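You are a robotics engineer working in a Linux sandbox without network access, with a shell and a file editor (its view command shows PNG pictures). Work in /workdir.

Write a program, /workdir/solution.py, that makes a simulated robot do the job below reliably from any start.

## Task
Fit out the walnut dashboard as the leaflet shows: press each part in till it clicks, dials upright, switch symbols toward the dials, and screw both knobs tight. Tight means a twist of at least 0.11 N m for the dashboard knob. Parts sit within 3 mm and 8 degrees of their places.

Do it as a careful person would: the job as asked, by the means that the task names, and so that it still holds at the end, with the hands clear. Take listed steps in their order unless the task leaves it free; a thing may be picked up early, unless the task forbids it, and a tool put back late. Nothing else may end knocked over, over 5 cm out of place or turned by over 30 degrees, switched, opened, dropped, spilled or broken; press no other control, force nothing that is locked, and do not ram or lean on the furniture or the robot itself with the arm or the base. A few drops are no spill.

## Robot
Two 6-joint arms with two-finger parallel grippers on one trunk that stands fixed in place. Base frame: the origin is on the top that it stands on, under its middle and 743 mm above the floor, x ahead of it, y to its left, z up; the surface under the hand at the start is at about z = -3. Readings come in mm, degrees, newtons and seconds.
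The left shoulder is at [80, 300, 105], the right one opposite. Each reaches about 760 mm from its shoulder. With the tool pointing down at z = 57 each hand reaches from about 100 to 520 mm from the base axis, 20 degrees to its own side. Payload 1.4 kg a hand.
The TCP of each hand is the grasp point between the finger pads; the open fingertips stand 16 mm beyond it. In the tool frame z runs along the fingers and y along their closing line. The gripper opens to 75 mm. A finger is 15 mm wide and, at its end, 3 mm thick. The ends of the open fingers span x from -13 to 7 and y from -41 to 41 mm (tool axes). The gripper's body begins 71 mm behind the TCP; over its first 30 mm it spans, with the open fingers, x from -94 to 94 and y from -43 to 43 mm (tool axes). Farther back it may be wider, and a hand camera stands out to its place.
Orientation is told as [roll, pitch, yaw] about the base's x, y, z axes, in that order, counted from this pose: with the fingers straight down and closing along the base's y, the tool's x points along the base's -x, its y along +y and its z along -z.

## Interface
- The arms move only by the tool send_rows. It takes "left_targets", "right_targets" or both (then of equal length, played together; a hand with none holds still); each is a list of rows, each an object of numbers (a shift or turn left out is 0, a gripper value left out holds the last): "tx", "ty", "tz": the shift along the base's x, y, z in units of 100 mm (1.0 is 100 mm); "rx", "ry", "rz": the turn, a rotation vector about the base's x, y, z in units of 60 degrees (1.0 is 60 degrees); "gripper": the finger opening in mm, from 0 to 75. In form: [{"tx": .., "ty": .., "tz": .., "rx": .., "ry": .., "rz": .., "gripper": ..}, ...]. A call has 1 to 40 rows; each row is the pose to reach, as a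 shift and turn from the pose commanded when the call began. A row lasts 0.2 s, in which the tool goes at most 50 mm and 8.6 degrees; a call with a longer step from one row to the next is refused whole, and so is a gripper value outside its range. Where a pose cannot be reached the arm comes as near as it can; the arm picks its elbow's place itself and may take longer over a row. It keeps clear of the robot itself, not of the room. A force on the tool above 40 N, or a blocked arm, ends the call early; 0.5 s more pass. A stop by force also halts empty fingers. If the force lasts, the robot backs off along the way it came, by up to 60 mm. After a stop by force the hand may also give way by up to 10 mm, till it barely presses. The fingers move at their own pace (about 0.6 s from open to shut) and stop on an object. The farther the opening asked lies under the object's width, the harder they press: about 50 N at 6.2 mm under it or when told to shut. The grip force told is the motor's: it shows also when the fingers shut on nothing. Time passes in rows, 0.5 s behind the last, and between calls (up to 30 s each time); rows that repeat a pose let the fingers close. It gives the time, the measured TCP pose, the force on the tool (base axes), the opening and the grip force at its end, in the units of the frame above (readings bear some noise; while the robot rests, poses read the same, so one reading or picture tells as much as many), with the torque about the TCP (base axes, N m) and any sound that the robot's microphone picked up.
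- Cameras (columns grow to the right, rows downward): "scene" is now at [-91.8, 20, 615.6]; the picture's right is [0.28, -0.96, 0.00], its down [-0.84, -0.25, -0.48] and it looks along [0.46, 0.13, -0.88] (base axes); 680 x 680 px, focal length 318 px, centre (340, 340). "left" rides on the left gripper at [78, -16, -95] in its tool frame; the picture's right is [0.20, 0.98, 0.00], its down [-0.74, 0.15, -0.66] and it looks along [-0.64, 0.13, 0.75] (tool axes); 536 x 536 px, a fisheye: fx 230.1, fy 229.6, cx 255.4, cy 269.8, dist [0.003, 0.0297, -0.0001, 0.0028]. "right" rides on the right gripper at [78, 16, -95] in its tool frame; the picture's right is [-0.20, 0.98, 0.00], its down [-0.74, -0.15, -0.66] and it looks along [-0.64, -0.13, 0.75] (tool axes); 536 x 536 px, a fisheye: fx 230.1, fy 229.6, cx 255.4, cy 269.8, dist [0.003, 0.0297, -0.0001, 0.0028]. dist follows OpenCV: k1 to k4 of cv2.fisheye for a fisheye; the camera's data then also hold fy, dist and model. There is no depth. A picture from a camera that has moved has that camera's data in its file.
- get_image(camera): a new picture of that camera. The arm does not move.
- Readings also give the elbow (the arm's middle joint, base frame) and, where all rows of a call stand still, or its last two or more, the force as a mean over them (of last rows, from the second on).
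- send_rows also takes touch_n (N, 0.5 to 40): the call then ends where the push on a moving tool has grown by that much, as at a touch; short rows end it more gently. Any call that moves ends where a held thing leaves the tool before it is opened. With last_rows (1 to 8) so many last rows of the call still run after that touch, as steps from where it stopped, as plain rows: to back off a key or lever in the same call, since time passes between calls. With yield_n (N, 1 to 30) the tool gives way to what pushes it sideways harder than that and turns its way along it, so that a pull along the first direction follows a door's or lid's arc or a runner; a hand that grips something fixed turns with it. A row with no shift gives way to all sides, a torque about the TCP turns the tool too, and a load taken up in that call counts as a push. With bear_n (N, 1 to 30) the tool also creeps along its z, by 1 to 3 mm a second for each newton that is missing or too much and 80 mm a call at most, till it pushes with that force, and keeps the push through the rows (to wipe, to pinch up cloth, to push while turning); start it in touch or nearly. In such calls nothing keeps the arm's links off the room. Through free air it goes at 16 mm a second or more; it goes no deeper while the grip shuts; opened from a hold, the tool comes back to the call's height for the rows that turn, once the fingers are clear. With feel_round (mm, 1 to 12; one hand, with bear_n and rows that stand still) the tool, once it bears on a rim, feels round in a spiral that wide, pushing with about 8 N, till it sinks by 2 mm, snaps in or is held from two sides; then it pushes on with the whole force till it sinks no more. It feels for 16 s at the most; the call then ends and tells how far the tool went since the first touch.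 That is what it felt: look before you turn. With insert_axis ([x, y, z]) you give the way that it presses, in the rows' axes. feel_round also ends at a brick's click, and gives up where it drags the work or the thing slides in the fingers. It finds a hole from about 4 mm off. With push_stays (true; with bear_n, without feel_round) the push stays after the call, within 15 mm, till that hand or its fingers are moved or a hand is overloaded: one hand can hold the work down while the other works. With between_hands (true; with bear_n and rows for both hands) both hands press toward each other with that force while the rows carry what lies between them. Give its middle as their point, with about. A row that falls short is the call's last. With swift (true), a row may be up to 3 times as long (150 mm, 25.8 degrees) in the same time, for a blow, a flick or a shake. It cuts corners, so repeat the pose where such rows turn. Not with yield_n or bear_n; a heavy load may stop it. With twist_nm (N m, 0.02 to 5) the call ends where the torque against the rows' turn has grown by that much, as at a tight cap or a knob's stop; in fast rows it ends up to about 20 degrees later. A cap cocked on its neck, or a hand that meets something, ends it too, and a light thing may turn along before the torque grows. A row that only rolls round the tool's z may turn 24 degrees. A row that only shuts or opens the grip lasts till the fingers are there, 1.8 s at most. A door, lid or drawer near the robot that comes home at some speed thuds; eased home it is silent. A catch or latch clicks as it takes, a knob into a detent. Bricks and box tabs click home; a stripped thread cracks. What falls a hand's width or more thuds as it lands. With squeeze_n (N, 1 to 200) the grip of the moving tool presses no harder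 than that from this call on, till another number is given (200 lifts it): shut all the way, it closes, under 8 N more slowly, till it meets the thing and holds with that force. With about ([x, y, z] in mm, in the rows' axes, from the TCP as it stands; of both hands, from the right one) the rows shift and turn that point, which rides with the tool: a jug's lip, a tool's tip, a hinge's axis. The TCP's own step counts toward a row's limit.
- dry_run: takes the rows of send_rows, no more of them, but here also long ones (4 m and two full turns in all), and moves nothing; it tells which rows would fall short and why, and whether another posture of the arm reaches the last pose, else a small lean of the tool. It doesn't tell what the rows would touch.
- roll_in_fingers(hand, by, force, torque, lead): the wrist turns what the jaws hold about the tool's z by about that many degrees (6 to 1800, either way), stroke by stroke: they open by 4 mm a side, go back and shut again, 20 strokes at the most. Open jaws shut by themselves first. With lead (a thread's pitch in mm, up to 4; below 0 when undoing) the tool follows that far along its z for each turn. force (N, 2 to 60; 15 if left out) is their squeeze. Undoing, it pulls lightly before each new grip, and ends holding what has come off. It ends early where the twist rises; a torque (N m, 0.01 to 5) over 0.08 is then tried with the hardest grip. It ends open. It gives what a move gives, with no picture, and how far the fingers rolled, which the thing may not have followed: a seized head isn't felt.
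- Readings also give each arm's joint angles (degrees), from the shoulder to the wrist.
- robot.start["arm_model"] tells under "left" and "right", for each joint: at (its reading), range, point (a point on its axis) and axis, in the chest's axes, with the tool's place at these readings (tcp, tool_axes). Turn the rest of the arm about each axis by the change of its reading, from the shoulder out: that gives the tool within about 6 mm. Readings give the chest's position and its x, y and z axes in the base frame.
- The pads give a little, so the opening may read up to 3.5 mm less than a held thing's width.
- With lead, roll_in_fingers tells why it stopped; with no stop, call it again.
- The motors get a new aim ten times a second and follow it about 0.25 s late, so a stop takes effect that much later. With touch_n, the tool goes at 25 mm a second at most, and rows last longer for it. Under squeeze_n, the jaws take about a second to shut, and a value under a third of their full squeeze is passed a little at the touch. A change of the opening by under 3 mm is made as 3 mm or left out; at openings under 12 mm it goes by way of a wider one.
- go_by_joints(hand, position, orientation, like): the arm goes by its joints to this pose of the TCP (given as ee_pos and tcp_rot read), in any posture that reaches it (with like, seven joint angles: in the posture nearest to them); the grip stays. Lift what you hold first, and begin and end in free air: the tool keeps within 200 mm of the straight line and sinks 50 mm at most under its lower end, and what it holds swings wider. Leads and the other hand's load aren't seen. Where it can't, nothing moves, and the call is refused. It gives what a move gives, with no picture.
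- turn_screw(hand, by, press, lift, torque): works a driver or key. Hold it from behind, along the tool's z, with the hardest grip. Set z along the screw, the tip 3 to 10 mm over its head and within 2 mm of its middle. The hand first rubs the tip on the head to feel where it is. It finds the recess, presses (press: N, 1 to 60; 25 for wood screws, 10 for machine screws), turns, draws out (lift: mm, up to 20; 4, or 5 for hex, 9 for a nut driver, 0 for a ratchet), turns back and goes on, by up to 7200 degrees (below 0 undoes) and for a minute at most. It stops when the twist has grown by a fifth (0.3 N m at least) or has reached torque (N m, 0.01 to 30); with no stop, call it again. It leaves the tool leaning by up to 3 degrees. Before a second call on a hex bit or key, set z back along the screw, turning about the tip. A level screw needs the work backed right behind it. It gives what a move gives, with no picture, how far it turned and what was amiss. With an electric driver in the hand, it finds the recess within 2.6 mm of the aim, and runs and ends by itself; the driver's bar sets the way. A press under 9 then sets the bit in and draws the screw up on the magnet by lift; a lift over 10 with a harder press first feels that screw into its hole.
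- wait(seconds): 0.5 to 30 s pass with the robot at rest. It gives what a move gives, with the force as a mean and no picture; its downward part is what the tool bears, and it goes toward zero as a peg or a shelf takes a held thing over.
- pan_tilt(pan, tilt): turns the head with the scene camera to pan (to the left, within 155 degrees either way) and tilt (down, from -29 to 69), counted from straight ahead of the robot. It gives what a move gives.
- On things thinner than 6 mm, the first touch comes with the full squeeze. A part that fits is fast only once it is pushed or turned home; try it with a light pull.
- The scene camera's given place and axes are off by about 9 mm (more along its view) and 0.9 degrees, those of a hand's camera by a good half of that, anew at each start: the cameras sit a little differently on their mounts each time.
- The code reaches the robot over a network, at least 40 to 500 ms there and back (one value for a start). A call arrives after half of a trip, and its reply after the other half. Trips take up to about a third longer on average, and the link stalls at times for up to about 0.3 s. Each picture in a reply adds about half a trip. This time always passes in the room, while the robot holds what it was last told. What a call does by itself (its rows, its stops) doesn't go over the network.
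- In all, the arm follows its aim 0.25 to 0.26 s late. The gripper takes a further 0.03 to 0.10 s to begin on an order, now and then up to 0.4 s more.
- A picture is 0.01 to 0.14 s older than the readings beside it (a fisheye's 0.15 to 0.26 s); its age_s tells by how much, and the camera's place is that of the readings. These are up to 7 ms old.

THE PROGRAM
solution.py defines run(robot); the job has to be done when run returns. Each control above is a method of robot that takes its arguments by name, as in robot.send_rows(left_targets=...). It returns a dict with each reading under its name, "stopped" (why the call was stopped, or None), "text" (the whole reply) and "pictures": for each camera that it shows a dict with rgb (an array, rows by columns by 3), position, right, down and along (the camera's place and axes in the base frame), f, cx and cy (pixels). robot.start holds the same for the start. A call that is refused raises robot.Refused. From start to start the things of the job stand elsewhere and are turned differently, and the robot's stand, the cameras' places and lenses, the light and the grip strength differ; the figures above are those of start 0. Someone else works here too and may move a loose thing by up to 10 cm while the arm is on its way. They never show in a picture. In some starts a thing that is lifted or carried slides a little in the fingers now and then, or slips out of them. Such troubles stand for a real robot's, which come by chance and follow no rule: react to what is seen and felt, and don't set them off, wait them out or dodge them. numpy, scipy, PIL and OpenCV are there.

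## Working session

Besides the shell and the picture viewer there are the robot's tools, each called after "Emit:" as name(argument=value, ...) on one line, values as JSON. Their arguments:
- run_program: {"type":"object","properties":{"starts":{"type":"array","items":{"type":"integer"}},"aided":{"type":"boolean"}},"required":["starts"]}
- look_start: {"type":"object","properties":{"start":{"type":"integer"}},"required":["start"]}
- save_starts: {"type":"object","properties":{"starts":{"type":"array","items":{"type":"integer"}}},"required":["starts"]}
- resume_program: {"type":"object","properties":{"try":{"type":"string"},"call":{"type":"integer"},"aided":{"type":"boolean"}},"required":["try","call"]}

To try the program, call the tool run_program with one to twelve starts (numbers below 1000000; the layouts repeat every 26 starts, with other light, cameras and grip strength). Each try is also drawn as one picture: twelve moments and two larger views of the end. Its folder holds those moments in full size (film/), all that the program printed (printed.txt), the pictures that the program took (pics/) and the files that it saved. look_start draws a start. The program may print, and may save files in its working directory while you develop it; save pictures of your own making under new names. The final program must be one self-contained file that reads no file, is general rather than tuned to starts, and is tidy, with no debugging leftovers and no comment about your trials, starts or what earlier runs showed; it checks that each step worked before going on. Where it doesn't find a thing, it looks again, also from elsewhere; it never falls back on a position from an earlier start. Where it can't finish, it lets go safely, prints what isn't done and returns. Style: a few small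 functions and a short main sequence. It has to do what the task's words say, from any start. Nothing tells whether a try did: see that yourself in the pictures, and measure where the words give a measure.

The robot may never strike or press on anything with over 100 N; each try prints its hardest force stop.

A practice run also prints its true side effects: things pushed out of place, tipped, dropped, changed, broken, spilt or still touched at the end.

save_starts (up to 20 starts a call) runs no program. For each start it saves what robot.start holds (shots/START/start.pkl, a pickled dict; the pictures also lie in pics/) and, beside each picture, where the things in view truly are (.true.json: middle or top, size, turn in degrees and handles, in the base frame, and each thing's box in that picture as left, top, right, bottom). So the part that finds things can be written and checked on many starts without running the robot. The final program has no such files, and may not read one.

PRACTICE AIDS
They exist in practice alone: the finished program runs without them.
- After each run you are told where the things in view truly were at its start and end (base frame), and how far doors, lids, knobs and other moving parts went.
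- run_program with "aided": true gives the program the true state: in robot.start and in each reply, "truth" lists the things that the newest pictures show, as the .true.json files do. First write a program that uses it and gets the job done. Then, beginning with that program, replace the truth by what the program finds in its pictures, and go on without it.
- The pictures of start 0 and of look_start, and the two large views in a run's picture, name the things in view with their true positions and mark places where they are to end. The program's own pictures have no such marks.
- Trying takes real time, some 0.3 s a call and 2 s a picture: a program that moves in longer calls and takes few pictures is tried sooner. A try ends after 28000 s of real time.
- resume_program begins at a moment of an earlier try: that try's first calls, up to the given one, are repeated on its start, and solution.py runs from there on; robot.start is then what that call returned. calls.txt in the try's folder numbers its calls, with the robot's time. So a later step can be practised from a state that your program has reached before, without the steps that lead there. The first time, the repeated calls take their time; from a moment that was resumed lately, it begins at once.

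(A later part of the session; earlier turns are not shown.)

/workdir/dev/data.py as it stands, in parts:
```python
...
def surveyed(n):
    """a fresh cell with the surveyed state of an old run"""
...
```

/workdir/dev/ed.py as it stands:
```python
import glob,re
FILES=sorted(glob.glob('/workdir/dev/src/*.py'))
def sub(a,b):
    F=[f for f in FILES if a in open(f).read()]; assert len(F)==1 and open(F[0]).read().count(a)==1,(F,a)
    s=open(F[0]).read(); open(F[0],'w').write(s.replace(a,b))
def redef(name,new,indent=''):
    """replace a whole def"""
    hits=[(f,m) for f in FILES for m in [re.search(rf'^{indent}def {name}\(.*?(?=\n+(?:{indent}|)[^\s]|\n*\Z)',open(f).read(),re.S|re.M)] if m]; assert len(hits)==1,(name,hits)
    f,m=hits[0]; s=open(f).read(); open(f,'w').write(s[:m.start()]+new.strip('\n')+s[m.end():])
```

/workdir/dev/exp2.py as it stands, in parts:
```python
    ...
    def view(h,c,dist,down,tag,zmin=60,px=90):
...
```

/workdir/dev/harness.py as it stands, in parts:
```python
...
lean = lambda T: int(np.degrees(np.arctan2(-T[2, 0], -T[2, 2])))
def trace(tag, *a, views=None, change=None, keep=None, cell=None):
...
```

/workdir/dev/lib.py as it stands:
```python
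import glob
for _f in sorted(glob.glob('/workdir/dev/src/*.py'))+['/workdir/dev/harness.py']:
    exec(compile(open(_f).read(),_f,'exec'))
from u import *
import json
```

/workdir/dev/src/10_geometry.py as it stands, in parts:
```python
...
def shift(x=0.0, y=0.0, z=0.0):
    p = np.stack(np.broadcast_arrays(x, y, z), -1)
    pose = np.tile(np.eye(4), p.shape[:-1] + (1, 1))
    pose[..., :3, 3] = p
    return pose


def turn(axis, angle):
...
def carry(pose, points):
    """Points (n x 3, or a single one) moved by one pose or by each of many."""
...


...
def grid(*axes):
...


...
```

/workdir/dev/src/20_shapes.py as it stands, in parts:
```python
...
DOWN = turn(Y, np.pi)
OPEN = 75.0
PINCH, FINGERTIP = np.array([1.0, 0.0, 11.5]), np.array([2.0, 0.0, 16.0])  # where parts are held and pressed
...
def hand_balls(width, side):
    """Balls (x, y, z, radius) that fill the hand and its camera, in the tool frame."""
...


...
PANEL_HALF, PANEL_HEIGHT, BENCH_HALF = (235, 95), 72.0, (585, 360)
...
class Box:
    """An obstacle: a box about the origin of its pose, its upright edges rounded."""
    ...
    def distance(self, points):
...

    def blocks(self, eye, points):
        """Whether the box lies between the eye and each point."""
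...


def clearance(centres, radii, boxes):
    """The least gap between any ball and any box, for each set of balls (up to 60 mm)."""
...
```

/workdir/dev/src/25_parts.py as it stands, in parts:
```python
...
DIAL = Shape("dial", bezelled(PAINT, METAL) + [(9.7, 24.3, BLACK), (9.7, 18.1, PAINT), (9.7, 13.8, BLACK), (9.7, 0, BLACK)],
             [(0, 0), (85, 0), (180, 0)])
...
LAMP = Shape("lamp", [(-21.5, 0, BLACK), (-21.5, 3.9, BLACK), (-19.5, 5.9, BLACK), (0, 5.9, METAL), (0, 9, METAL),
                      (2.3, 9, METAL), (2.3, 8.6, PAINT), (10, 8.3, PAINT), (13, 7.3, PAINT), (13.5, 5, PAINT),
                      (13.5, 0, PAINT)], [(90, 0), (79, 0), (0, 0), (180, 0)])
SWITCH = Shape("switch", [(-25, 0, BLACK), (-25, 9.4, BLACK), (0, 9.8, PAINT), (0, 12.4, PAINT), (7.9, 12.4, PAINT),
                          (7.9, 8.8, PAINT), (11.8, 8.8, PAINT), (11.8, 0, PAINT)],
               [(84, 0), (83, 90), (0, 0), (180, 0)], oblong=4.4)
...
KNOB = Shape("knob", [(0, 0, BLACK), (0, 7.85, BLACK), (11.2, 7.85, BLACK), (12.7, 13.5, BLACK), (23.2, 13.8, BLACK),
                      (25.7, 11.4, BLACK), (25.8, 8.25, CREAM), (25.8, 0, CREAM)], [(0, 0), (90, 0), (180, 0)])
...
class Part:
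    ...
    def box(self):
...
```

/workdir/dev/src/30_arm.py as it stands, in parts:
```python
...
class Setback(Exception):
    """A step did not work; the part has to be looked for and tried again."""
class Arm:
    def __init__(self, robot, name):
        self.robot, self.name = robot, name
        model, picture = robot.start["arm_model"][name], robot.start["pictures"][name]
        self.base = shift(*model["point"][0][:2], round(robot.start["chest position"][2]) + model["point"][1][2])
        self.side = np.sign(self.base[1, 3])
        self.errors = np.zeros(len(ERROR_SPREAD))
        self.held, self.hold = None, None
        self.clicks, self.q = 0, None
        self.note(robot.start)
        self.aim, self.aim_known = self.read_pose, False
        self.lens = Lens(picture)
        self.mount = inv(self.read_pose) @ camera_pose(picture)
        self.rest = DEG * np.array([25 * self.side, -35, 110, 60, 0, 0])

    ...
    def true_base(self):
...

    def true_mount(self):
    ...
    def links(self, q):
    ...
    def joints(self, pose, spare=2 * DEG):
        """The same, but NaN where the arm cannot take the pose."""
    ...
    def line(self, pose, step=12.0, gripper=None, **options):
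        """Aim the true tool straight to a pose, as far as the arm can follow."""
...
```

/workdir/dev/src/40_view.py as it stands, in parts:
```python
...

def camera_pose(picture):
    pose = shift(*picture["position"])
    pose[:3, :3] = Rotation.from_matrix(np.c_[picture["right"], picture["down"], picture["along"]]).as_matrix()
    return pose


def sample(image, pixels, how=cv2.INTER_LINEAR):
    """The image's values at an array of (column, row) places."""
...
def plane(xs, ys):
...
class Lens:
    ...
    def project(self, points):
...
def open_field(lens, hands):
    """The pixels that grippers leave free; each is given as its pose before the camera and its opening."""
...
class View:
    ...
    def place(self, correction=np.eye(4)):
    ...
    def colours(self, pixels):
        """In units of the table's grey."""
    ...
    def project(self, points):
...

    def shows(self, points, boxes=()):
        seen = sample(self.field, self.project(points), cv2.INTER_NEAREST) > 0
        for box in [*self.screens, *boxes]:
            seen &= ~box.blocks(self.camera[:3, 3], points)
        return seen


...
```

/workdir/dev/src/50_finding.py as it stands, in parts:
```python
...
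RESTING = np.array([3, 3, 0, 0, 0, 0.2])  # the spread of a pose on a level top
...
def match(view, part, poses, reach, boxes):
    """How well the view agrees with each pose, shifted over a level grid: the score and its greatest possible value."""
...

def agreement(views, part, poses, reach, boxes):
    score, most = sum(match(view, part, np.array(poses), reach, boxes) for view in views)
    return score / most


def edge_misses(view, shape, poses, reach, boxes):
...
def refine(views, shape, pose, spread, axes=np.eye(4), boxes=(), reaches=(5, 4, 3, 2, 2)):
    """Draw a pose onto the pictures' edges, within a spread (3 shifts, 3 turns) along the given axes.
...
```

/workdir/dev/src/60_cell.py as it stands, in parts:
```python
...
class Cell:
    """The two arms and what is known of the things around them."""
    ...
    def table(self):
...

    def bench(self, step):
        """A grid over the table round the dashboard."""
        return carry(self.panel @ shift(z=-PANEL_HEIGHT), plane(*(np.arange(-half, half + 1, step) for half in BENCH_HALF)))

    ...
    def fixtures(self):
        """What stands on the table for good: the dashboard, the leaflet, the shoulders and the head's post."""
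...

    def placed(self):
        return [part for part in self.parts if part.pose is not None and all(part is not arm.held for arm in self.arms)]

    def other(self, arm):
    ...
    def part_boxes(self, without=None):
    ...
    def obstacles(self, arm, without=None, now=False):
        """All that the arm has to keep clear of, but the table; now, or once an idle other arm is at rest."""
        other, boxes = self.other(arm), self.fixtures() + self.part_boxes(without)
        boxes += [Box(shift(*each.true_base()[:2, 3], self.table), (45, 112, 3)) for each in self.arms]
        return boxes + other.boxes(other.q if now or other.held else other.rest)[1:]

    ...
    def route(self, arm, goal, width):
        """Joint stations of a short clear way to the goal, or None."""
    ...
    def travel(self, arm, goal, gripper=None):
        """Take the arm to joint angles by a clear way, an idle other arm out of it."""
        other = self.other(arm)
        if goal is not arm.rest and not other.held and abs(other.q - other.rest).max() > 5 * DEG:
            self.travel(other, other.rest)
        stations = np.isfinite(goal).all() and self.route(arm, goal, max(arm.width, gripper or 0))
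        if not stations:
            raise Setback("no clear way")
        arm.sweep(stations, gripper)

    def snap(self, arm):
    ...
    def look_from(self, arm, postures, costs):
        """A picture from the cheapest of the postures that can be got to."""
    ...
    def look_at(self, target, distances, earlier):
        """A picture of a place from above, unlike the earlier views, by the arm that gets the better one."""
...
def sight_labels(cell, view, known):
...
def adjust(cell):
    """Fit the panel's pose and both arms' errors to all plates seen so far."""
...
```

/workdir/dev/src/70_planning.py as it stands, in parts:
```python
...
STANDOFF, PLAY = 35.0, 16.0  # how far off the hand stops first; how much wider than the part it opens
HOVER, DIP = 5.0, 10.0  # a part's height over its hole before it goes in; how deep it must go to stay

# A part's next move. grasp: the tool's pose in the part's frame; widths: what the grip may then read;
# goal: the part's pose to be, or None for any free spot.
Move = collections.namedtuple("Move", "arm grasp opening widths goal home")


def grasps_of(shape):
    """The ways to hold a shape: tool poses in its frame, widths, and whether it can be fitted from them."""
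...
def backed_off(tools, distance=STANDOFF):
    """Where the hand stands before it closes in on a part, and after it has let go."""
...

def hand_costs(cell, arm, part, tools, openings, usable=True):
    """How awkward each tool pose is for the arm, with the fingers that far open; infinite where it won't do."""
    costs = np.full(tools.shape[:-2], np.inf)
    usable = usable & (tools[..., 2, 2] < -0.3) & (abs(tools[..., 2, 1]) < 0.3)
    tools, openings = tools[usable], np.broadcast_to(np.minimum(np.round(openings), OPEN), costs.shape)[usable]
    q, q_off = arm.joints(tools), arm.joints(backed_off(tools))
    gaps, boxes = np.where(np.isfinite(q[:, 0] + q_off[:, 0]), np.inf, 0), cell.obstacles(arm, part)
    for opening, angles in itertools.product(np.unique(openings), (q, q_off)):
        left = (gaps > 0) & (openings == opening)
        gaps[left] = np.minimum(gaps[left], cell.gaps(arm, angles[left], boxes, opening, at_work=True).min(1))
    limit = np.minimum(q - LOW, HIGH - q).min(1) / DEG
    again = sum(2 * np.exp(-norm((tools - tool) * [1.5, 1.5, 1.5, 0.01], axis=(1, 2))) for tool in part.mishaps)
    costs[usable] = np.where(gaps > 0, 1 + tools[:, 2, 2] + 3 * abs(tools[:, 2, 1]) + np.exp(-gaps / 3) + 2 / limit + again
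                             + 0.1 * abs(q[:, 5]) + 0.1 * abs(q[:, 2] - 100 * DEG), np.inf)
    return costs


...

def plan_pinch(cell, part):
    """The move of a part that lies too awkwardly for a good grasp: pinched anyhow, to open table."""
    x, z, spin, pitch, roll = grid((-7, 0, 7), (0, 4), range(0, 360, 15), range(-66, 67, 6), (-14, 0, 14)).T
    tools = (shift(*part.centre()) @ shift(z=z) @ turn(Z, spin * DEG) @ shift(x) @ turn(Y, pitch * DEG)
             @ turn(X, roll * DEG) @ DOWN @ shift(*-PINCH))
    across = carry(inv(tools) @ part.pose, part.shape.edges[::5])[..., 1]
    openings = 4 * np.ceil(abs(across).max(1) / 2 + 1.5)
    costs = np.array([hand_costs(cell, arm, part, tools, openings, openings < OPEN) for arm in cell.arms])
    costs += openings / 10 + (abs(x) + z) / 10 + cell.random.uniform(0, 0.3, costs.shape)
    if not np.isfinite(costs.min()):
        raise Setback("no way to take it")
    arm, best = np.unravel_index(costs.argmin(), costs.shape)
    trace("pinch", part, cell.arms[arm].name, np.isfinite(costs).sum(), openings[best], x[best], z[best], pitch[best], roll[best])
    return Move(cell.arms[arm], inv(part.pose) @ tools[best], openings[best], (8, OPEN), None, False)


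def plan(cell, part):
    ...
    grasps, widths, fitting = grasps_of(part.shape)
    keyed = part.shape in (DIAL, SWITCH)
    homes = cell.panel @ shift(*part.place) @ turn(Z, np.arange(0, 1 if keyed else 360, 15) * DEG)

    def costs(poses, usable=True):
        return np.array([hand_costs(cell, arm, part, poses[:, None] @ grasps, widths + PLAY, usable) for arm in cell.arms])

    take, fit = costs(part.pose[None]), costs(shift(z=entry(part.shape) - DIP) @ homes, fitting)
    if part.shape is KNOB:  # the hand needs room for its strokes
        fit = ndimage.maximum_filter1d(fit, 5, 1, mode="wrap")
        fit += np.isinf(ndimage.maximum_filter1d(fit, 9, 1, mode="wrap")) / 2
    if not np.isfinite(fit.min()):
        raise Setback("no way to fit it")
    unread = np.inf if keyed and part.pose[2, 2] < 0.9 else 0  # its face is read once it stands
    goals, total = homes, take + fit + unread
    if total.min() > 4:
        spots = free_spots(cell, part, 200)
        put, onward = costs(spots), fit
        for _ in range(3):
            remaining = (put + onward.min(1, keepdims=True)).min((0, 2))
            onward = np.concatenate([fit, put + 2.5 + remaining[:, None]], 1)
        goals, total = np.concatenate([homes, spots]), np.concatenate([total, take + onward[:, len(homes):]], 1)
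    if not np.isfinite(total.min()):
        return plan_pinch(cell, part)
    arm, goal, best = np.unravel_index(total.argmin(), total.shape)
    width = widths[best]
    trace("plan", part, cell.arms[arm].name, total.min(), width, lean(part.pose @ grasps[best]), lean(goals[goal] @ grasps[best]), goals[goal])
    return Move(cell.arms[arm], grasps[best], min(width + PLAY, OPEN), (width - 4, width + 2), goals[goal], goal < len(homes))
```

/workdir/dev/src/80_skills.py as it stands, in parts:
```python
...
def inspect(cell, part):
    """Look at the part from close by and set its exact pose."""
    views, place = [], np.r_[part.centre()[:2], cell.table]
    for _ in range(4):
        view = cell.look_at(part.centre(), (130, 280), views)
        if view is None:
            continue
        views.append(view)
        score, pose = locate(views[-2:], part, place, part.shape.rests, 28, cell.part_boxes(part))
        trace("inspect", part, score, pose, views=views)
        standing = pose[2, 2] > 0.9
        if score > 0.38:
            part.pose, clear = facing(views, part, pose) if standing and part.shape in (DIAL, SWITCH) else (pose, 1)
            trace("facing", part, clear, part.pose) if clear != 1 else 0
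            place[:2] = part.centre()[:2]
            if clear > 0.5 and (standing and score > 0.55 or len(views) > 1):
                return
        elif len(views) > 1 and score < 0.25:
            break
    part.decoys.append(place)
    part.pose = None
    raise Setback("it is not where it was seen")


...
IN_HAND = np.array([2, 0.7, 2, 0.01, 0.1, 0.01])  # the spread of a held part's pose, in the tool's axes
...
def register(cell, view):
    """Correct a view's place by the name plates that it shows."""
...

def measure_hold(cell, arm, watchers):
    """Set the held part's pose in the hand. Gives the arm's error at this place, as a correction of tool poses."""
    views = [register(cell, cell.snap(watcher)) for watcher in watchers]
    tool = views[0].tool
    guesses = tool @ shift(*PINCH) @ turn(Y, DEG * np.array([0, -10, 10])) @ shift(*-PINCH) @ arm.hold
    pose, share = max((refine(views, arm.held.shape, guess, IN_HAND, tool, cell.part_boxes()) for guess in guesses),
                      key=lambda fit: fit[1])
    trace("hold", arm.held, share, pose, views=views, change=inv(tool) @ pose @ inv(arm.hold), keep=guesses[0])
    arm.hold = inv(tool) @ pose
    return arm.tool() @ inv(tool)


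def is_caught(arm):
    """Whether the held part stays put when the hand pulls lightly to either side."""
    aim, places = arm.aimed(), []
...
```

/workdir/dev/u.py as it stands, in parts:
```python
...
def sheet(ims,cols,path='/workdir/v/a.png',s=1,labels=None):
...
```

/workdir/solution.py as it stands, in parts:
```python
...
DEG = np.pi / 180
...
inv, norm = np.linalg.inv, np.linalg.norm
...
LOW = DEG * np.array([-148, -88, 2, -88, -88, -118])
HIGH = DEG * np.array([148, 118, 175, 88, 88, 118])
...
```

View /workdir/v/a.png

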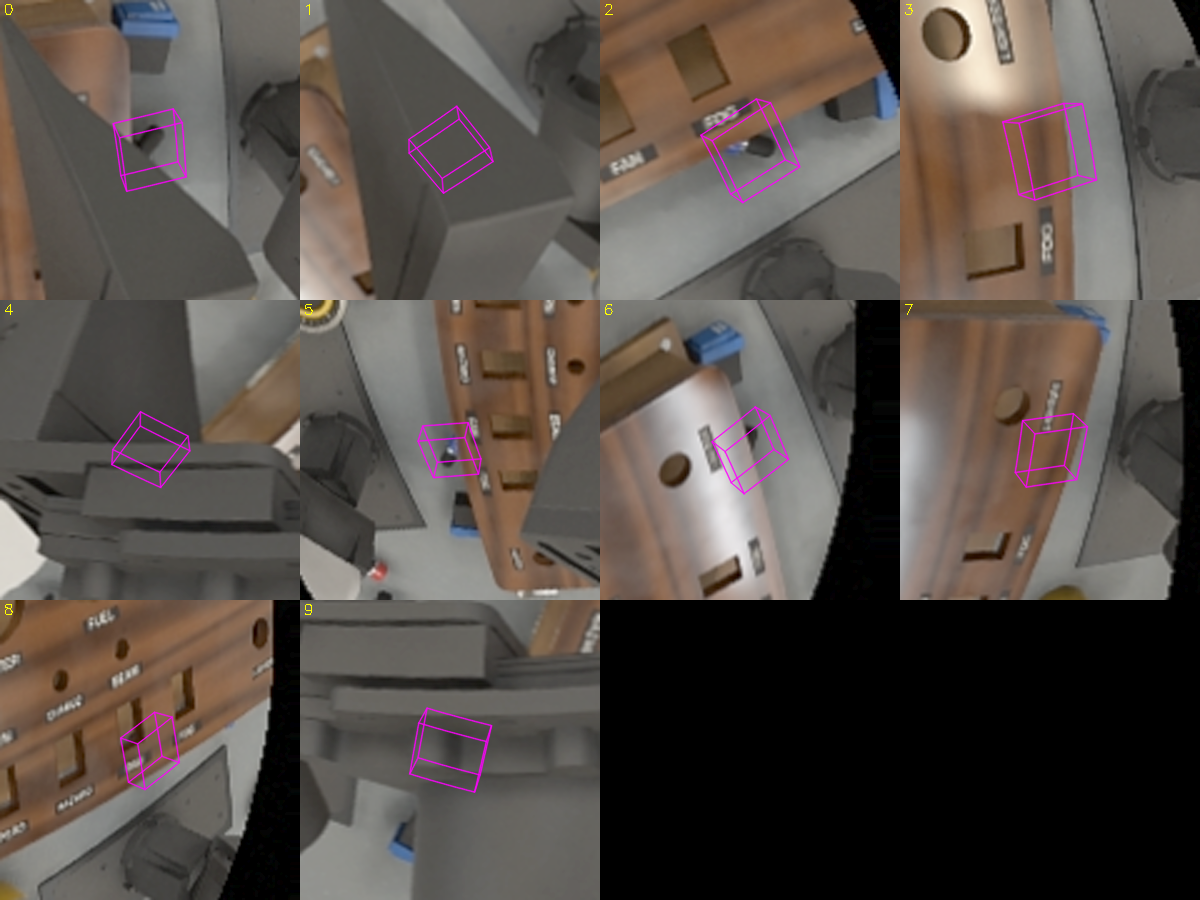

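```bash
cd /workdir/dev; python t27.py 2>&1 | cut -c1-220 | tail -30; cat t32.py; cat t31.py | head -40
```

```text
014_start14 [0, 1, 1, 1] [0, 0, 0, 1, 1]
014_start15 [1, 2, 2, 3] [1, 1, 1, 1, 1]
016_start16 [0, -1, -1, -1] [-1, 91, -1, -1, -1]
016_start17 [1, 1, 0, 0] [0, 0, 148, 0, 0]
016_start18 [0, 2, 1, 1] [1, 0, 0, 0, 0]
016_start19 [0, 1, -1, -8] [0, 0, 0, 0, 0]
016_start20 [0, 1, 0, 1] [0, 0, 0, 0, 0]
016_start21 [0, 0, 0, 0] [0, 0, 0, 0, 0]
016_start22 [0, 1, 0, 1] [0, 0, 0, 0, 0]
016_start23 [1, 2, 1, 1] [0, 0, 0, 0, 0]
dial -22:1/0.5 -9:2/0.2 -9:1/0.3 -5:1/0.1 -5:2/0.2 -5:1/0.4 -1:1/0.4 -0:1/0.1 4:0/0.3 4:0/0.2 4:0/0.2 4:1/0.1 4:1/0.3 8:0/0.2 8:0/0.3 11:1/0.2 11:0/0.1 12:0/0.1 12:0/0.1 12:0/0.2 12:0/0.0 12:0/0.1 12:1/0.3 12:1/0.4 16:0/
vent 3:0/0.3 8:0/0.3 10:0/0.2 11:0/0.1 11:1/0.4 11:0/0.1 12:1/0.2 12:1/0.1 15:1/0.2 16:1/0.3 19:1/0.2 19:0/0.1 19:0/0.2 19:1/0.3 20:1/0.1 20:0/0.1 28:0/0.1 28:1/0.5 40:0/0.1
lamp -53:2/1.0 39:10/0.9 40:6/2.0 41:10/1.0 41:6/1.1 42:9/0.2 42:9/0.2 43:1/0.6 43:5/0.8 44:7/0.3 49:6/0.3 49:1/0.4 50:3/0.7 50:7/1.1 50:2/0.6 50:2/0.1 51:1/0.1 52:5/0.1 52:1/0.2 52:6/0.3 52:5/0.2 53:6/0.4 54:3/0.6 55:1/
switch -22:7/3.4 -12:4/0.2 -12:6/0.6 -8:1/0.3 -7:2/0.3 -5:8/4.2 -4:2/0.4 -4:2/0.8 -3:3/0.4 -2:3/0.5 -2:5/3.0 -1:4/0.5 -1:3/1.7 -1:0/2.0 -1:1/0.5 -0:1/0.4 0:1/0.5 0:1/0.7 0:2/0.5 0:3/0.2 1:4/0.4 2:3/0.6 2:1/0.7 2:5/0.2 3:
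lighter 4:2/0.4 5:3/0.3 7:2/0.2 11:2/0.6 12:2/0.3 12:2/0.2 17:0/0.1 17:1/0.2 17:4/0.2
knob 0:0/0.0 1:0/0.0 4:0/0.1 5:0/0.1 6:1/0.3 7:1/0.4 7:0/0.1 7:2/0.2 8:0/0.2 8:1/0.4 11:2/1.4 12:2/0.1 13:1/0.2 13:2/0.1 15:1/0.4 16:0/0.3 20:5/0.3 22:1/0.3
from data import *
import pickle
O=sum([pickle.load(open(f'/tmp/h{i}.pkl','rb')) for i in(0,1)],[])
def ev(f,show=False):
    D={}; prev=None; bad=[]
    for run,n,name,b,tool,pose,res in O:
        P=[x[0][f(*x[1:]).argmax()] for x in res] if f else [pose,pose]; F=[carry(inv(tool)@p,[0,0,b]) for p in P]
        e=norm(F[0]-F[1]); c=norm(F[0]-prev[2]) if prev and prev[0]==run and n-prev[1]<10 else 0
        D.setdefault(name,[]).append((e,c))
        if c>1.5: bad+=[(run,prev[1],prev[3]),(run,n,P[0])]
        prev=run,n,F[0],P[0]
    print('  '.join(f'{k} pert{(np.array(v)[:,0]>1).sum()}/{(np.array(v)[:,0]>2).sum()} cons{(np.array(v)[:,1]>1).sum()}/{(np.array(v)[:,1]>2).sum()}' for k,v in D.items()))
    if show:
        o=[];lab=[]
        for run,n,P in bad[:24]:
            r=next(records(run,n,n,['hold']))
            for v in r.views: o.append(draw(v,r.shape,P,220)); lab.append(f'{run[9:]}:{n}')
        sheet(o,8,labels=lab)
ev(None)
for W in (.4,.7,1):
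  for pen in(0,.015,.03,.05):
    print(W,pen,end=' '); ev(lambda sh,s,m,d:s/m.mean()+W*sh-pen*(np.arange(6)>0))
from data import *
import pickle
RUNS=[os.path.basename(r) for r in sorted(glob.glob('/workdir/runs/01[46]_*'))][int(sys.argv[1])::2]
rng=np.random.default_rng(0); out=[]
for run in RUNS:
    R=list(records(run,0,1e9,['hold'])); zz=cell_of(run,9999).panel[2,3]
    for i,r in enumerate(R):
        if carry(r.pose,[0,0,r.shape.bottom])[2]<zz+(12 if r.shape is KNOB else 0) or r.shape in(DIAL,VENT): continue
        if run=='016_start23' and 712<r.n<770: continue
        c=cell_of(run,r.n); B=[p.box() for p in c.parts if p.done]; p=Part(r.shape,r.colour); tool=r.views[0].tool; h=inv(tool)@r.pose
        x,z,a=rng.uniform(-1,1,3)*[4,4,20]; res=[]
        for hold in (inv(tool)@r.keep,shift(x,0,z)@shift(*PINCH)@turn(Y,a*DEG)@shift(*-PINCH)@h):
            x, z, angle = grid((0, -3, 3), (0, -3, 3), (0, -8, 8, -16, 16, -24, 24)).T
            guesses = tool @ shift(x, -hold[1, 3], z) @ shift(*PINCH) @ turn(Y, angle * DEG) @ shift(*-PINCH) @ hold
            s,m=sum(match(v,p,guesses,0,B) for v in r.views)
            best=[0,*np.argsort(-s.ravel())[:5]]
            poses,shares=map(np.array,zip(*(refine(r.views,p.shape,g,IN_HAND,tool,B) for g in guesses[best])))
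            s,m=sum(match(v,p,poses,0,B) for v in r.views); res.append((poses,shares,s.ravel(),m.ravel(),norm(carry(poses,[0,0,r.shape.bottom])-carry(guesses[0],[0,0,r.shape.bottom]),axis=1)))
        out.append((run,r.n,r.shape.name,r.shape.bottom,tool,r.pose,res))
pickle.dump(out,open(f'/tmp/h{sys.argv[1]}.pkl','wb'))
```

```bash
cd /workdir/dev; cat > e1.py <<'E'
from ed import *
redef('agreement','''
def agreement(views, part, poses, reach, boxes):
    score, most = sum(match(view, part, np.array(poses), reach, boxes) for view in views)
    return score / most if reach else score.ravel() / most.mean()
''')
redef('facing','''
def dial_top(view, pose):
    """The turn to the top of a dial's face, as a complex number: its coloured arc is open at the bottom."""
    angles = np.arange(0, 360, 2) * DEG
    ring = carry(pose @ turn(Z, angles), [(0, radius, DIAL.top) for radius in (15.7, 16.7, 17.7)])
    chroma = np.ptp(view.colours(view.project(ring)), axis=-1).mean(1) + 1e-6
    arc = np.clip(3 * chroma / np.percentile(chroma, 60) - 1, 0, 1)
    return 4 * np.mean(arc * np.exp(1j * angles)) * view.shows(ring).all()


def switch_top(view, pose):
    """Above zero if a switch's symbol lies toward its y, else below."""
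    face = carry(pose, plane(np.arange(-6, 6.1, 0.5), np.arange(-11, 11.1, 0.5)) + [0, 0, SWITCH.top])
    rgb = view.colours(view.project(face)) + 1e-6
    mark = norm(rgb - np.median(rgb, (0, 1)), axis=-1) / norm(np.median(rgb, (0, 1)))
    return 10 * (mark[-18:].mean() - mark[:18].mean()) * view.shows(face).all()


def facing(views, shape, pose):
    """A standing dial's or switch's pose with its y toward the top of its face, and how clearly that shows."""
    read = dial_top if shape is DIAL else switch_top
    top = sum(read(view, refine([view], shape, pose, RESTING * [1, 1, 0, 0, 0, 0])[0]) for view in views)
    return pose @ turn(Z, np.angle(top)), abs(top)
''')
sub('facing(views, part, pose) if','facing(views, part.shape, pose) if')
redef('measure_hold','''
def measure_hold(cell, arm, watchers):
    """Set the held part's pose in the hand. Gives the arm's error at this place, as a correction of tool poses."""
    views = [register(cell, cell.snap(watcher)) for watcher in watchers]
    part, tool, boxes = arm.held, views[0].tool, cell.part_boxes()
    x, z, angle = grid((0, -3, 3), (0, -3, 3), (0, -8, 8, -16, 16, -24, 24)).T
    guesses = tool @ shift(x, -arm.hold[1, 3], z) @ shift(*PINCH) @ turn(Y, angle * DEG) @ shift(*-PINCH) @ arm.hold
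    likely = [0, *np.argsort(-agreement(views, part, guesses, 0, boxes))[:5]]
    poses, shares = map(np.array, zip(*(refine(views, part.shape, guess, IN_HAND, tool, boxes) for guess in guesses[likely])))
    best = np.argmax(agreement(views, part, poses, 0, boxes) + 0.7 * shares - 0.03 * np.sign(likely))
    trace("hold", arm.held, shares[best], poses[best], views=views, change=inv(tool) @ poses[best] @ inv(arm.hold), keep=guesses[0])
    arm.hold = inv(tool) @ poses[best]
    return arm.tool() @ inv(tool)
''')
redef('hand_costs','''
def hand_costs(cell, arm, part, tools, openings, usable=True, slack=0.0):
    """How awkward each tool pose is for the arm, with the fingers that far open; infinite where it won't do.

    With slack, that much of the margins may be used up.
    """
    costs = np.full(tools.shape[:-2], np.inf)
    usable = usable & (tools[..., 2, 2] < -0.3) & (abs(tools[..., 2, 1]) < 0.3 + slack)
    tools, openings = tools[usable], np.broadcast_to(np.minimum(np.round(openings), OPEN), costs.shape)[usable]
    q, q_off = arm.joints(tools), arm.joints(backed_off(tools))
    gaps, boxes = np.where(np.isfinite(q[:, 0] + q_off[:, 0]), np.inf, -slack), cell.obstacles(arm, part)
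    for opening, angles in itertools.product(np.unique(openings), (q, q_off)):
        left = (gaps > -slack) & (openings == opening)
        room = cell.gaps(arm, angles[left], boxes, opening, at_work=True)
        gaps[left] = np.minimum(gaps[left], room.min(1) - slack * (room[:, 1] < 0))
    limit = np.c_[q - LOW, HIGH - q, (q[:, 2] - STRETCHED) / 4].min(1) / DEG
    again = sum(2 * np.exp(-norm((tools - tool) * [1.5, 1.5, 1.5, 0.01], axis=(1, 2))) for tool in part.mishaps)
    posture = 1 + tools[:, 2, 2] + 3 * abs(tools[:, 2, 1]) + 0.1 * abs(q[:, 5]) + 0.1 * abs(q[:, 2] - 100 * DEG)
    costs[usable] = np.where(gaps > -slack, posture + np.exp(-gaps / 3) + 2 / limit + again, np.inf)
    return costs
''')
redef('plan_pinch','''
def cheapest(cell, rate, low, high):
    """By ever narrower random search: the least cost that rate(arm, values) gives, with its arm and its other results."""
    results = []
    for arm in cell.arms:
        values = cell.random.uniform(low, high, (8000, len(low)))
        for spread in 0.08 / 1.5 ** np.arange(6):
            costs, *others = rate(arm, *values.T)
            best = np.argsort(costs)[:np.clip(np.isfinite(costs).sum(), 1, 20)]
            results.append((costs[best[0]], arm, *(each[best[0]] for each in others)))
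            values = np.clip(cell.random.normal(values[np.resize(best, 600)], spread * np.subtract(high, low)), low, high)
    return min(results, key=lambda result: result[0])


def slanted(spin, pitch, roll):
    return turn(Z, spin * DEG) @ turn(Y, pitch * DEG) @ turn(X, roll * DEG) @ DOWN


def plan_pinch(cell, part, pose):
    """The cost and the move to pinch a part anyhow, so as to bring it to open table."""
    centre, outline = carry(pose, part.shape.middle), carry(pose, part.shape.edges[::7])

    def rate(arm, x, z, spin, pitch, roll):
        tools = shift(*centre) @ shift(x * np.cos(spin * DEG), x * np.sin(spin * DEG), z) @ slanted(spin, pitch, roll) @ shift(*-PINCH)
        openings = 4 * np.ceil(abs(tools[:, :3, 1] @ (outline - centre).T).max(1) / 2 + abs(z * tools[:, 2, 1]) / 2 + 1.2)
        return hand_costs(cell, arm, part, tools, openings, openings < OPEN, 4) + openings / 20 + (abs(x) + z) / 8, tools, openings

    cost, arm, tool, opening = cheapest(cell, rate, (-7, 0, -200, -66, -25), (7, 0.6 * part.shape.half[0], 200, 66, 25))
    return cost, Move(arm, inv(pose) @ tool, opening, (8, OPEN), None, False)


def plan_push(cell, part, way):
    """The cost and the move to shove a part with shut fingers along a level way, to where it can be pinched."""
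    goal, boxes = shift(*SHOVE * way) @ part.pose, cell.obstacles(cell.arms[0], part)
    if clearance(carry(goal, part.shape.edges), np.zeros(1), boxes) < 2:
        return np.inf, None
    behind = part.centre() + way * (((carry(part.pose, part.shape.edges) - part.centre()) @ way).min() - 5)

    def rate(arm, run_up, spin, pitch, roll):
        touching = shift(*behind) @ slanted(spin, pitch, roll) @ shift(*-FINGERTIP)
        starts, ends = shift(*np.outer(way, -run_up)) @ touching, shift(*SHOVE * way) @ touching
        fingers = hand_balls(0, arm.side)
        free = clearance(carry(starts, fingers[:, :3]), fingers[:, 3], [part.box()]) > 2
        return hand_costs(cell, arm, part, np.array([starts, ends]), 0, free, 5).mean(0), starts, ends

    cost, arm, start, end = cheapest(cell, rate, (2, -200, -55, -40), (20, 200, 55, 40))
    onward = min(plan_pinch(cell, part, goal)[0], 15) if np.isfinite(cost) else 0
    return cost + onward, Shove(arm, start, end, goal)


def plan_rescue(cell, part):
    """The next move of a part that lies too awkwardly for a good grasp."""
    options = [plan_pinch(cell, part, part.pose)]
    if options[0][0] > 7:
        options += [plan_push(cell, part, way) for way in carry(turn(Z, np.arange(0, 360, 30) * DEG), [1, 0, 0])]
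    cost, move = min(options, key=lambda option: option[0])
    trace("pinch", part, np.array([option[0] for option in options]), move and move.arm.name)
    if not np.isfinite(cost):
        raise Setback("no way to take it")
    return move
''')
sub('''    if not np.isfinite(total.min()):
        return plan_pinch(cell, part)''','''    if total.min() > 14:
        return plan_rescue(cell, part)''')
sub('''Move = collections.namedtuple("Move", "arm grasp opening widths goal home")
''','''Move = collections.namedtuple("Move", "arm grasp opening widths goal home")
Shove = collections.namedtuple("Shove", "arm start end goal")
''')
sub('''how deep it must go to stay
''','''how deep it must go to stay
SHOVE = 24.0  # how far a part is pushed out of a corner at a time
''')
sub('''    if part.shape is KNOB:  # the hand needs''','''    fit += np.maximum(0, -6 * grasps[:, 2, 0] * LEAN_SIGN - 0.5)  # leaning this way, the part's head hides its stem from the camera
    if part.shape is KNOB:  # the hand needs''')
E
python e1.py; python - <<'E'
from lib import *
g,w,f=grasps_of(LAMP)
for T in g[f][:30:6]: print(lean(T),T[2,0], carry(T,[78,0,-95]))
E
```

```text
60 -0.8660254037844387 [-130.73    0.     -7.93]
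36 -0.5877852522924732 [-124.89    0.     46.4 ]
12 -0.20791169081775945 [-97.46   0.    93.66]
-11 0.20791169081775923 [-53.17   0.   125.68]
-35 0.587785252292473 [  0.3    0.   136.92]
```

```bash
cd /workdir/dev; cat > e2.py <<'E'
from ed import *
sub('-6 * grasps[:, 2, 0] * LEAN_SIGN - 0.5','6 * grasps[:, 2, 0] - 0.5')
sub("self.route(arm, goal, max(arm.width, gripper or 0))","self.route(arm, goal, arm.width if gripper is None else gripper)")
sub('''        self.lens = Lens(picture)
''','''        self.lens, self.grey = Lens(picture), np.float32(150)
''')
sub('''    def bench(self, step):''','''    def ground(self, point):
        """The place under a point, on the panel or on the table."""
        over_panel = (abs(carry(inv(self.panel), point)[:2]) < PANEL_HALF).all()
        return np.r_[point[:2], self.table + PANEL_HEIGHT * over_panel]

    def bench(self, step):''')
redef('survey','''
def overlooks(cell, arm, spots):
    """Postures that look down from high up, their camera places, and which spots each would show."""
    q = cell.random.uniform(LOW + 4 * DEG, HIGH - 4 * DEG, (60000, 6))
    cameras = arm.links(q)[-1] @ arm.true_mount()
    keep = ((abs(cameras[:, 2, 3] - 360) < 70) & (cameras[:, 2, :3] @ [0, -0.34, 0.94] < -0.87)
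            & (q[:, 2] > STRETCHED + 4 * DEG) & (abs(q[:, 0]) < 95 * DEG) & (q[:, 1] > -45 * DEG))
    keep[keep] = cell.gaps(arm, q[keep], cell.obstacles(arm), OPEN).min(1) > 40
    q, cameras = q[keep][:500], cameras[keep][:500]
    field, screens = open_field(arm.lens, [(inv(arm.true_mount()), OPEN)]), cell.screens() + arm.boxes()[:1]
    covers = sample(field, arm.lens.project(carry(inv(cameras), spots)), cv2.INTER_NEAREST) > 0
    for seen, eye in zip(covers, cameras[:, :3, 3]):
        seen &= (norm(spots - eye, axis=1) < SIGHT) & ~np.any([box.blocks(eye, spots) for box in screens], 0)
    return q, cameras[:, :3, 3], covers & (spots[:, 1] * arm.side > -60)


def peer(cell, spots):
    """Close pictures of spots that are hidden from high up."""
    views = []
    while len(spots) > 2 and len(views) < 8:
        near = norm(spots[:, None] - spots, axis=-1) < 45
        worst = near.sum(1).argmax()
        if near[worst].sum() < 3:
            break
        view = cell.look_at(spots[worst], (170, 320), [])
        views += [view] if view else []
        spots = spots[~(near[worst] | (bool(view) and view.covers(spots)))]
    return views


def survey(cell):
    """Pictures that together show every reachable spot of the table, most of them twice."""
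    spots = cell.bench(20).reshape(-1, 3) + [0, 0, 3]
    reach = np.min([norm((spots - arm.base[:3, 3])[:, :2], axis=1) for arm in cell.arms], 0)
    spots = spots[(reach < 650) & (np.min([box.distance(spots) for box in cell.fixtures() + cell.feet()], 0) > 15)]
    need, views = np.full(len(spots), 2), []
    for arm in cell.arms[::-1]:
        q, eyes, covers = overlooks(cell, arm, spots)
        for _ in range(12):
            gain = covers @ np.maximum(need, 0) ** 2
            view = gain.max(initial=0) > 54 and cell.look_from(arm, q, -gain / (6 + abs(q - arm.q).max(1)))
            if view:
                views.append(view)
                sight_labels(cell, view, True)
                need = need - view.covers(spots)
                covers[norm(eyes - view.camera[:3, 3], axis=1) < 100] = False
        greys = [sample(view.rgb, view.project(spots[view.shows(spots)])) for view in views if view.arm is arm]
        arm.grey = np.median(np.vstack(greys), 0).astype(np.float32) if greys else arm.grey
    close = peer(cell, spots[need == 2])
    trace("peer", len(views), (need == 2).sum(), len(close))
    views += close
    adjust(cell)
    for view in views:
        view.place()
    return views
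''')
sub('''    def shows(self, points, boxes=()):''','''    def covers(self, spots):
        return self.shows(spots) & (norm(spots - self.camera[:3, 3], axis=1) < SIGHT)

    def shows(self, points, boxes=()):''')
sub('''def camera_pose(picture):''','''SIGHT = 480.0  # how far off a small part can still be made out


def camera_pose(picture):''')
sub('''        other, boxes = self.other(arm), self.fixtures() + self.part_boxes(without)
        boxes += [Box(shift(*each.true_base()[:2, 3], self.table), (45, 112, 3)) for each in self.arms]
''','''        other, boxes = self.other(arm), self.fixtures() + self.feet() + self.part_boxes(without)
''')
sub('''    def placed(self):''','''    def feet(self):
        return [Box(shift(*arm.true_base()[:2, 3], self.table), (45, 112, 3)) for arm in self.arms]

    def placed(self):''')
E
python e2.py; cat > t36.py <<'E'
from data import *
import lib
P0=lib.peer
os.makedirs('/tmp/f',exist_ok=True); os.chdir('/tmp/f'); o=[]
for n in (8,0,5,11):
    cell,V=surveyed(n); lib.sight_labels=lambda *a:0; lib.adjust=lambda c:0
    for a in cell.arms: a.line(shift(z=135 - a.tool()[2, 3]) @ a.tool())
    m=np.full((500,800,3),255,np.uint8); f=lambda p:(int(400-p[1]/2),int(400-p[0]/2))
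    for p in cell.bench(20).reshape(-1,3):
        if min(b.distance(p+[0,0,3]) for b in cell.fixtures()+cell.feet())>0: cv2.circle(m,f(p),2,(200,200,200),-1)
    for p in cell.parts:
        if p.pose is not None: cv2.circle(m,f(p.centre()),8,(0,160,0),1)
    L0=Cell.look_at
    def la(s,t,*a):
        v=L0(s,t,*a); cv2.circle(m,f(t),8,(0,0,255) if v else (0,0,0),2); return v
    Cell.look_at=la
    def peer(c,spots):
        for p in spots: cv2.circle(m,f(p),3,(255,0,0),-1)
        return P0(c,spots)
    lib.peer=peer; t=time.time(); print(n,len(lib.survey(cell)),time.time()-t); o.append(m); Cell.look_at=L0
sheet(o,2)
E
python t36.py 2>&1 | tail
```

```text
8 11 0.6523141860961914
0 13 0.6663968563079834
5 13 0.7127063274383545
11 12 0.682302713394165
```

View /workdir/v/a.png

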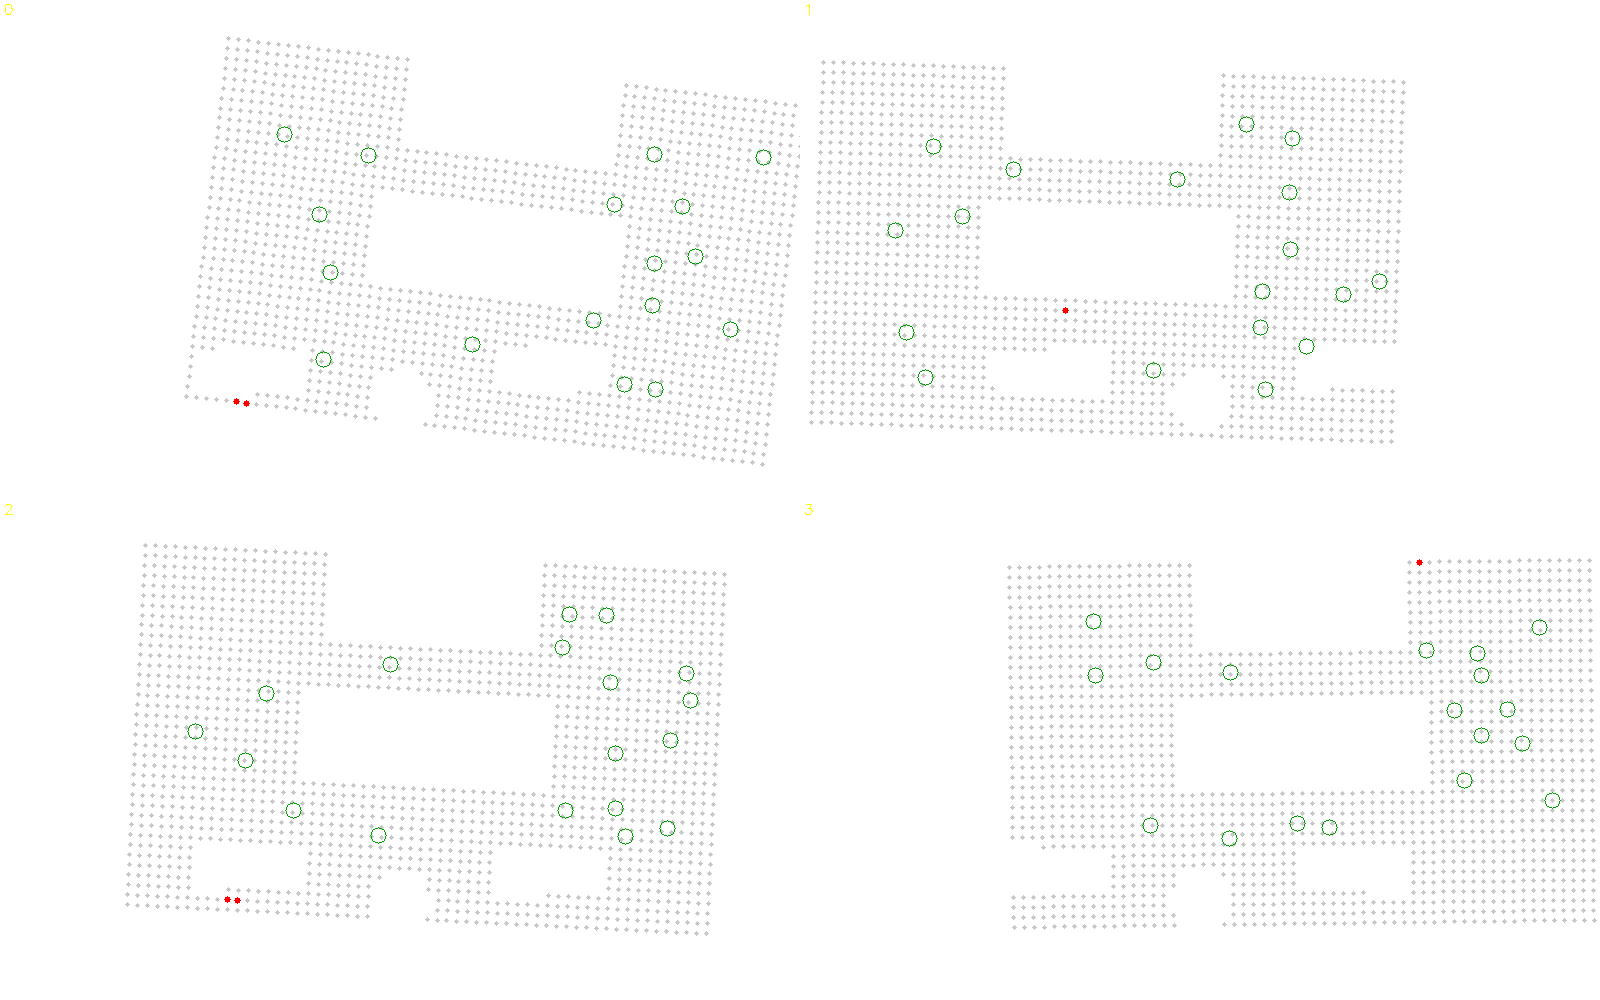

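```bash
cd /workdir/dev; python - <<'E'
from ed import *
sub('peer(cell, spots[need == 2])','peer(cell, spots[need > 0])'); sub('(need == 2).sum()','(need > 0).sum()')
redef('peer','''
def peer(cell, spots):
    """Close pictures of the patches that show poorly from high up."""
    views, near = [], norm(spots[:, None] - spots, axis=-1) < 45
    while near.sum(1).max(initial=0) > 2 and len(views) < 8:
        worst = near.sum(1).argmax()
        near &= ~near[worst]
        view = cell.look_at(spots[worst], (170, 320), [])
        if view:
            views.append(view)
            near &= ~view.covers(spots)
    return views
''')
E
python t36.py 2>&1 | tail
```

```text
8 17 1.2963650226593018
0 21 3.0947322845458984
5 20 1.6303083896636963
11 19 1.917569875717163
```

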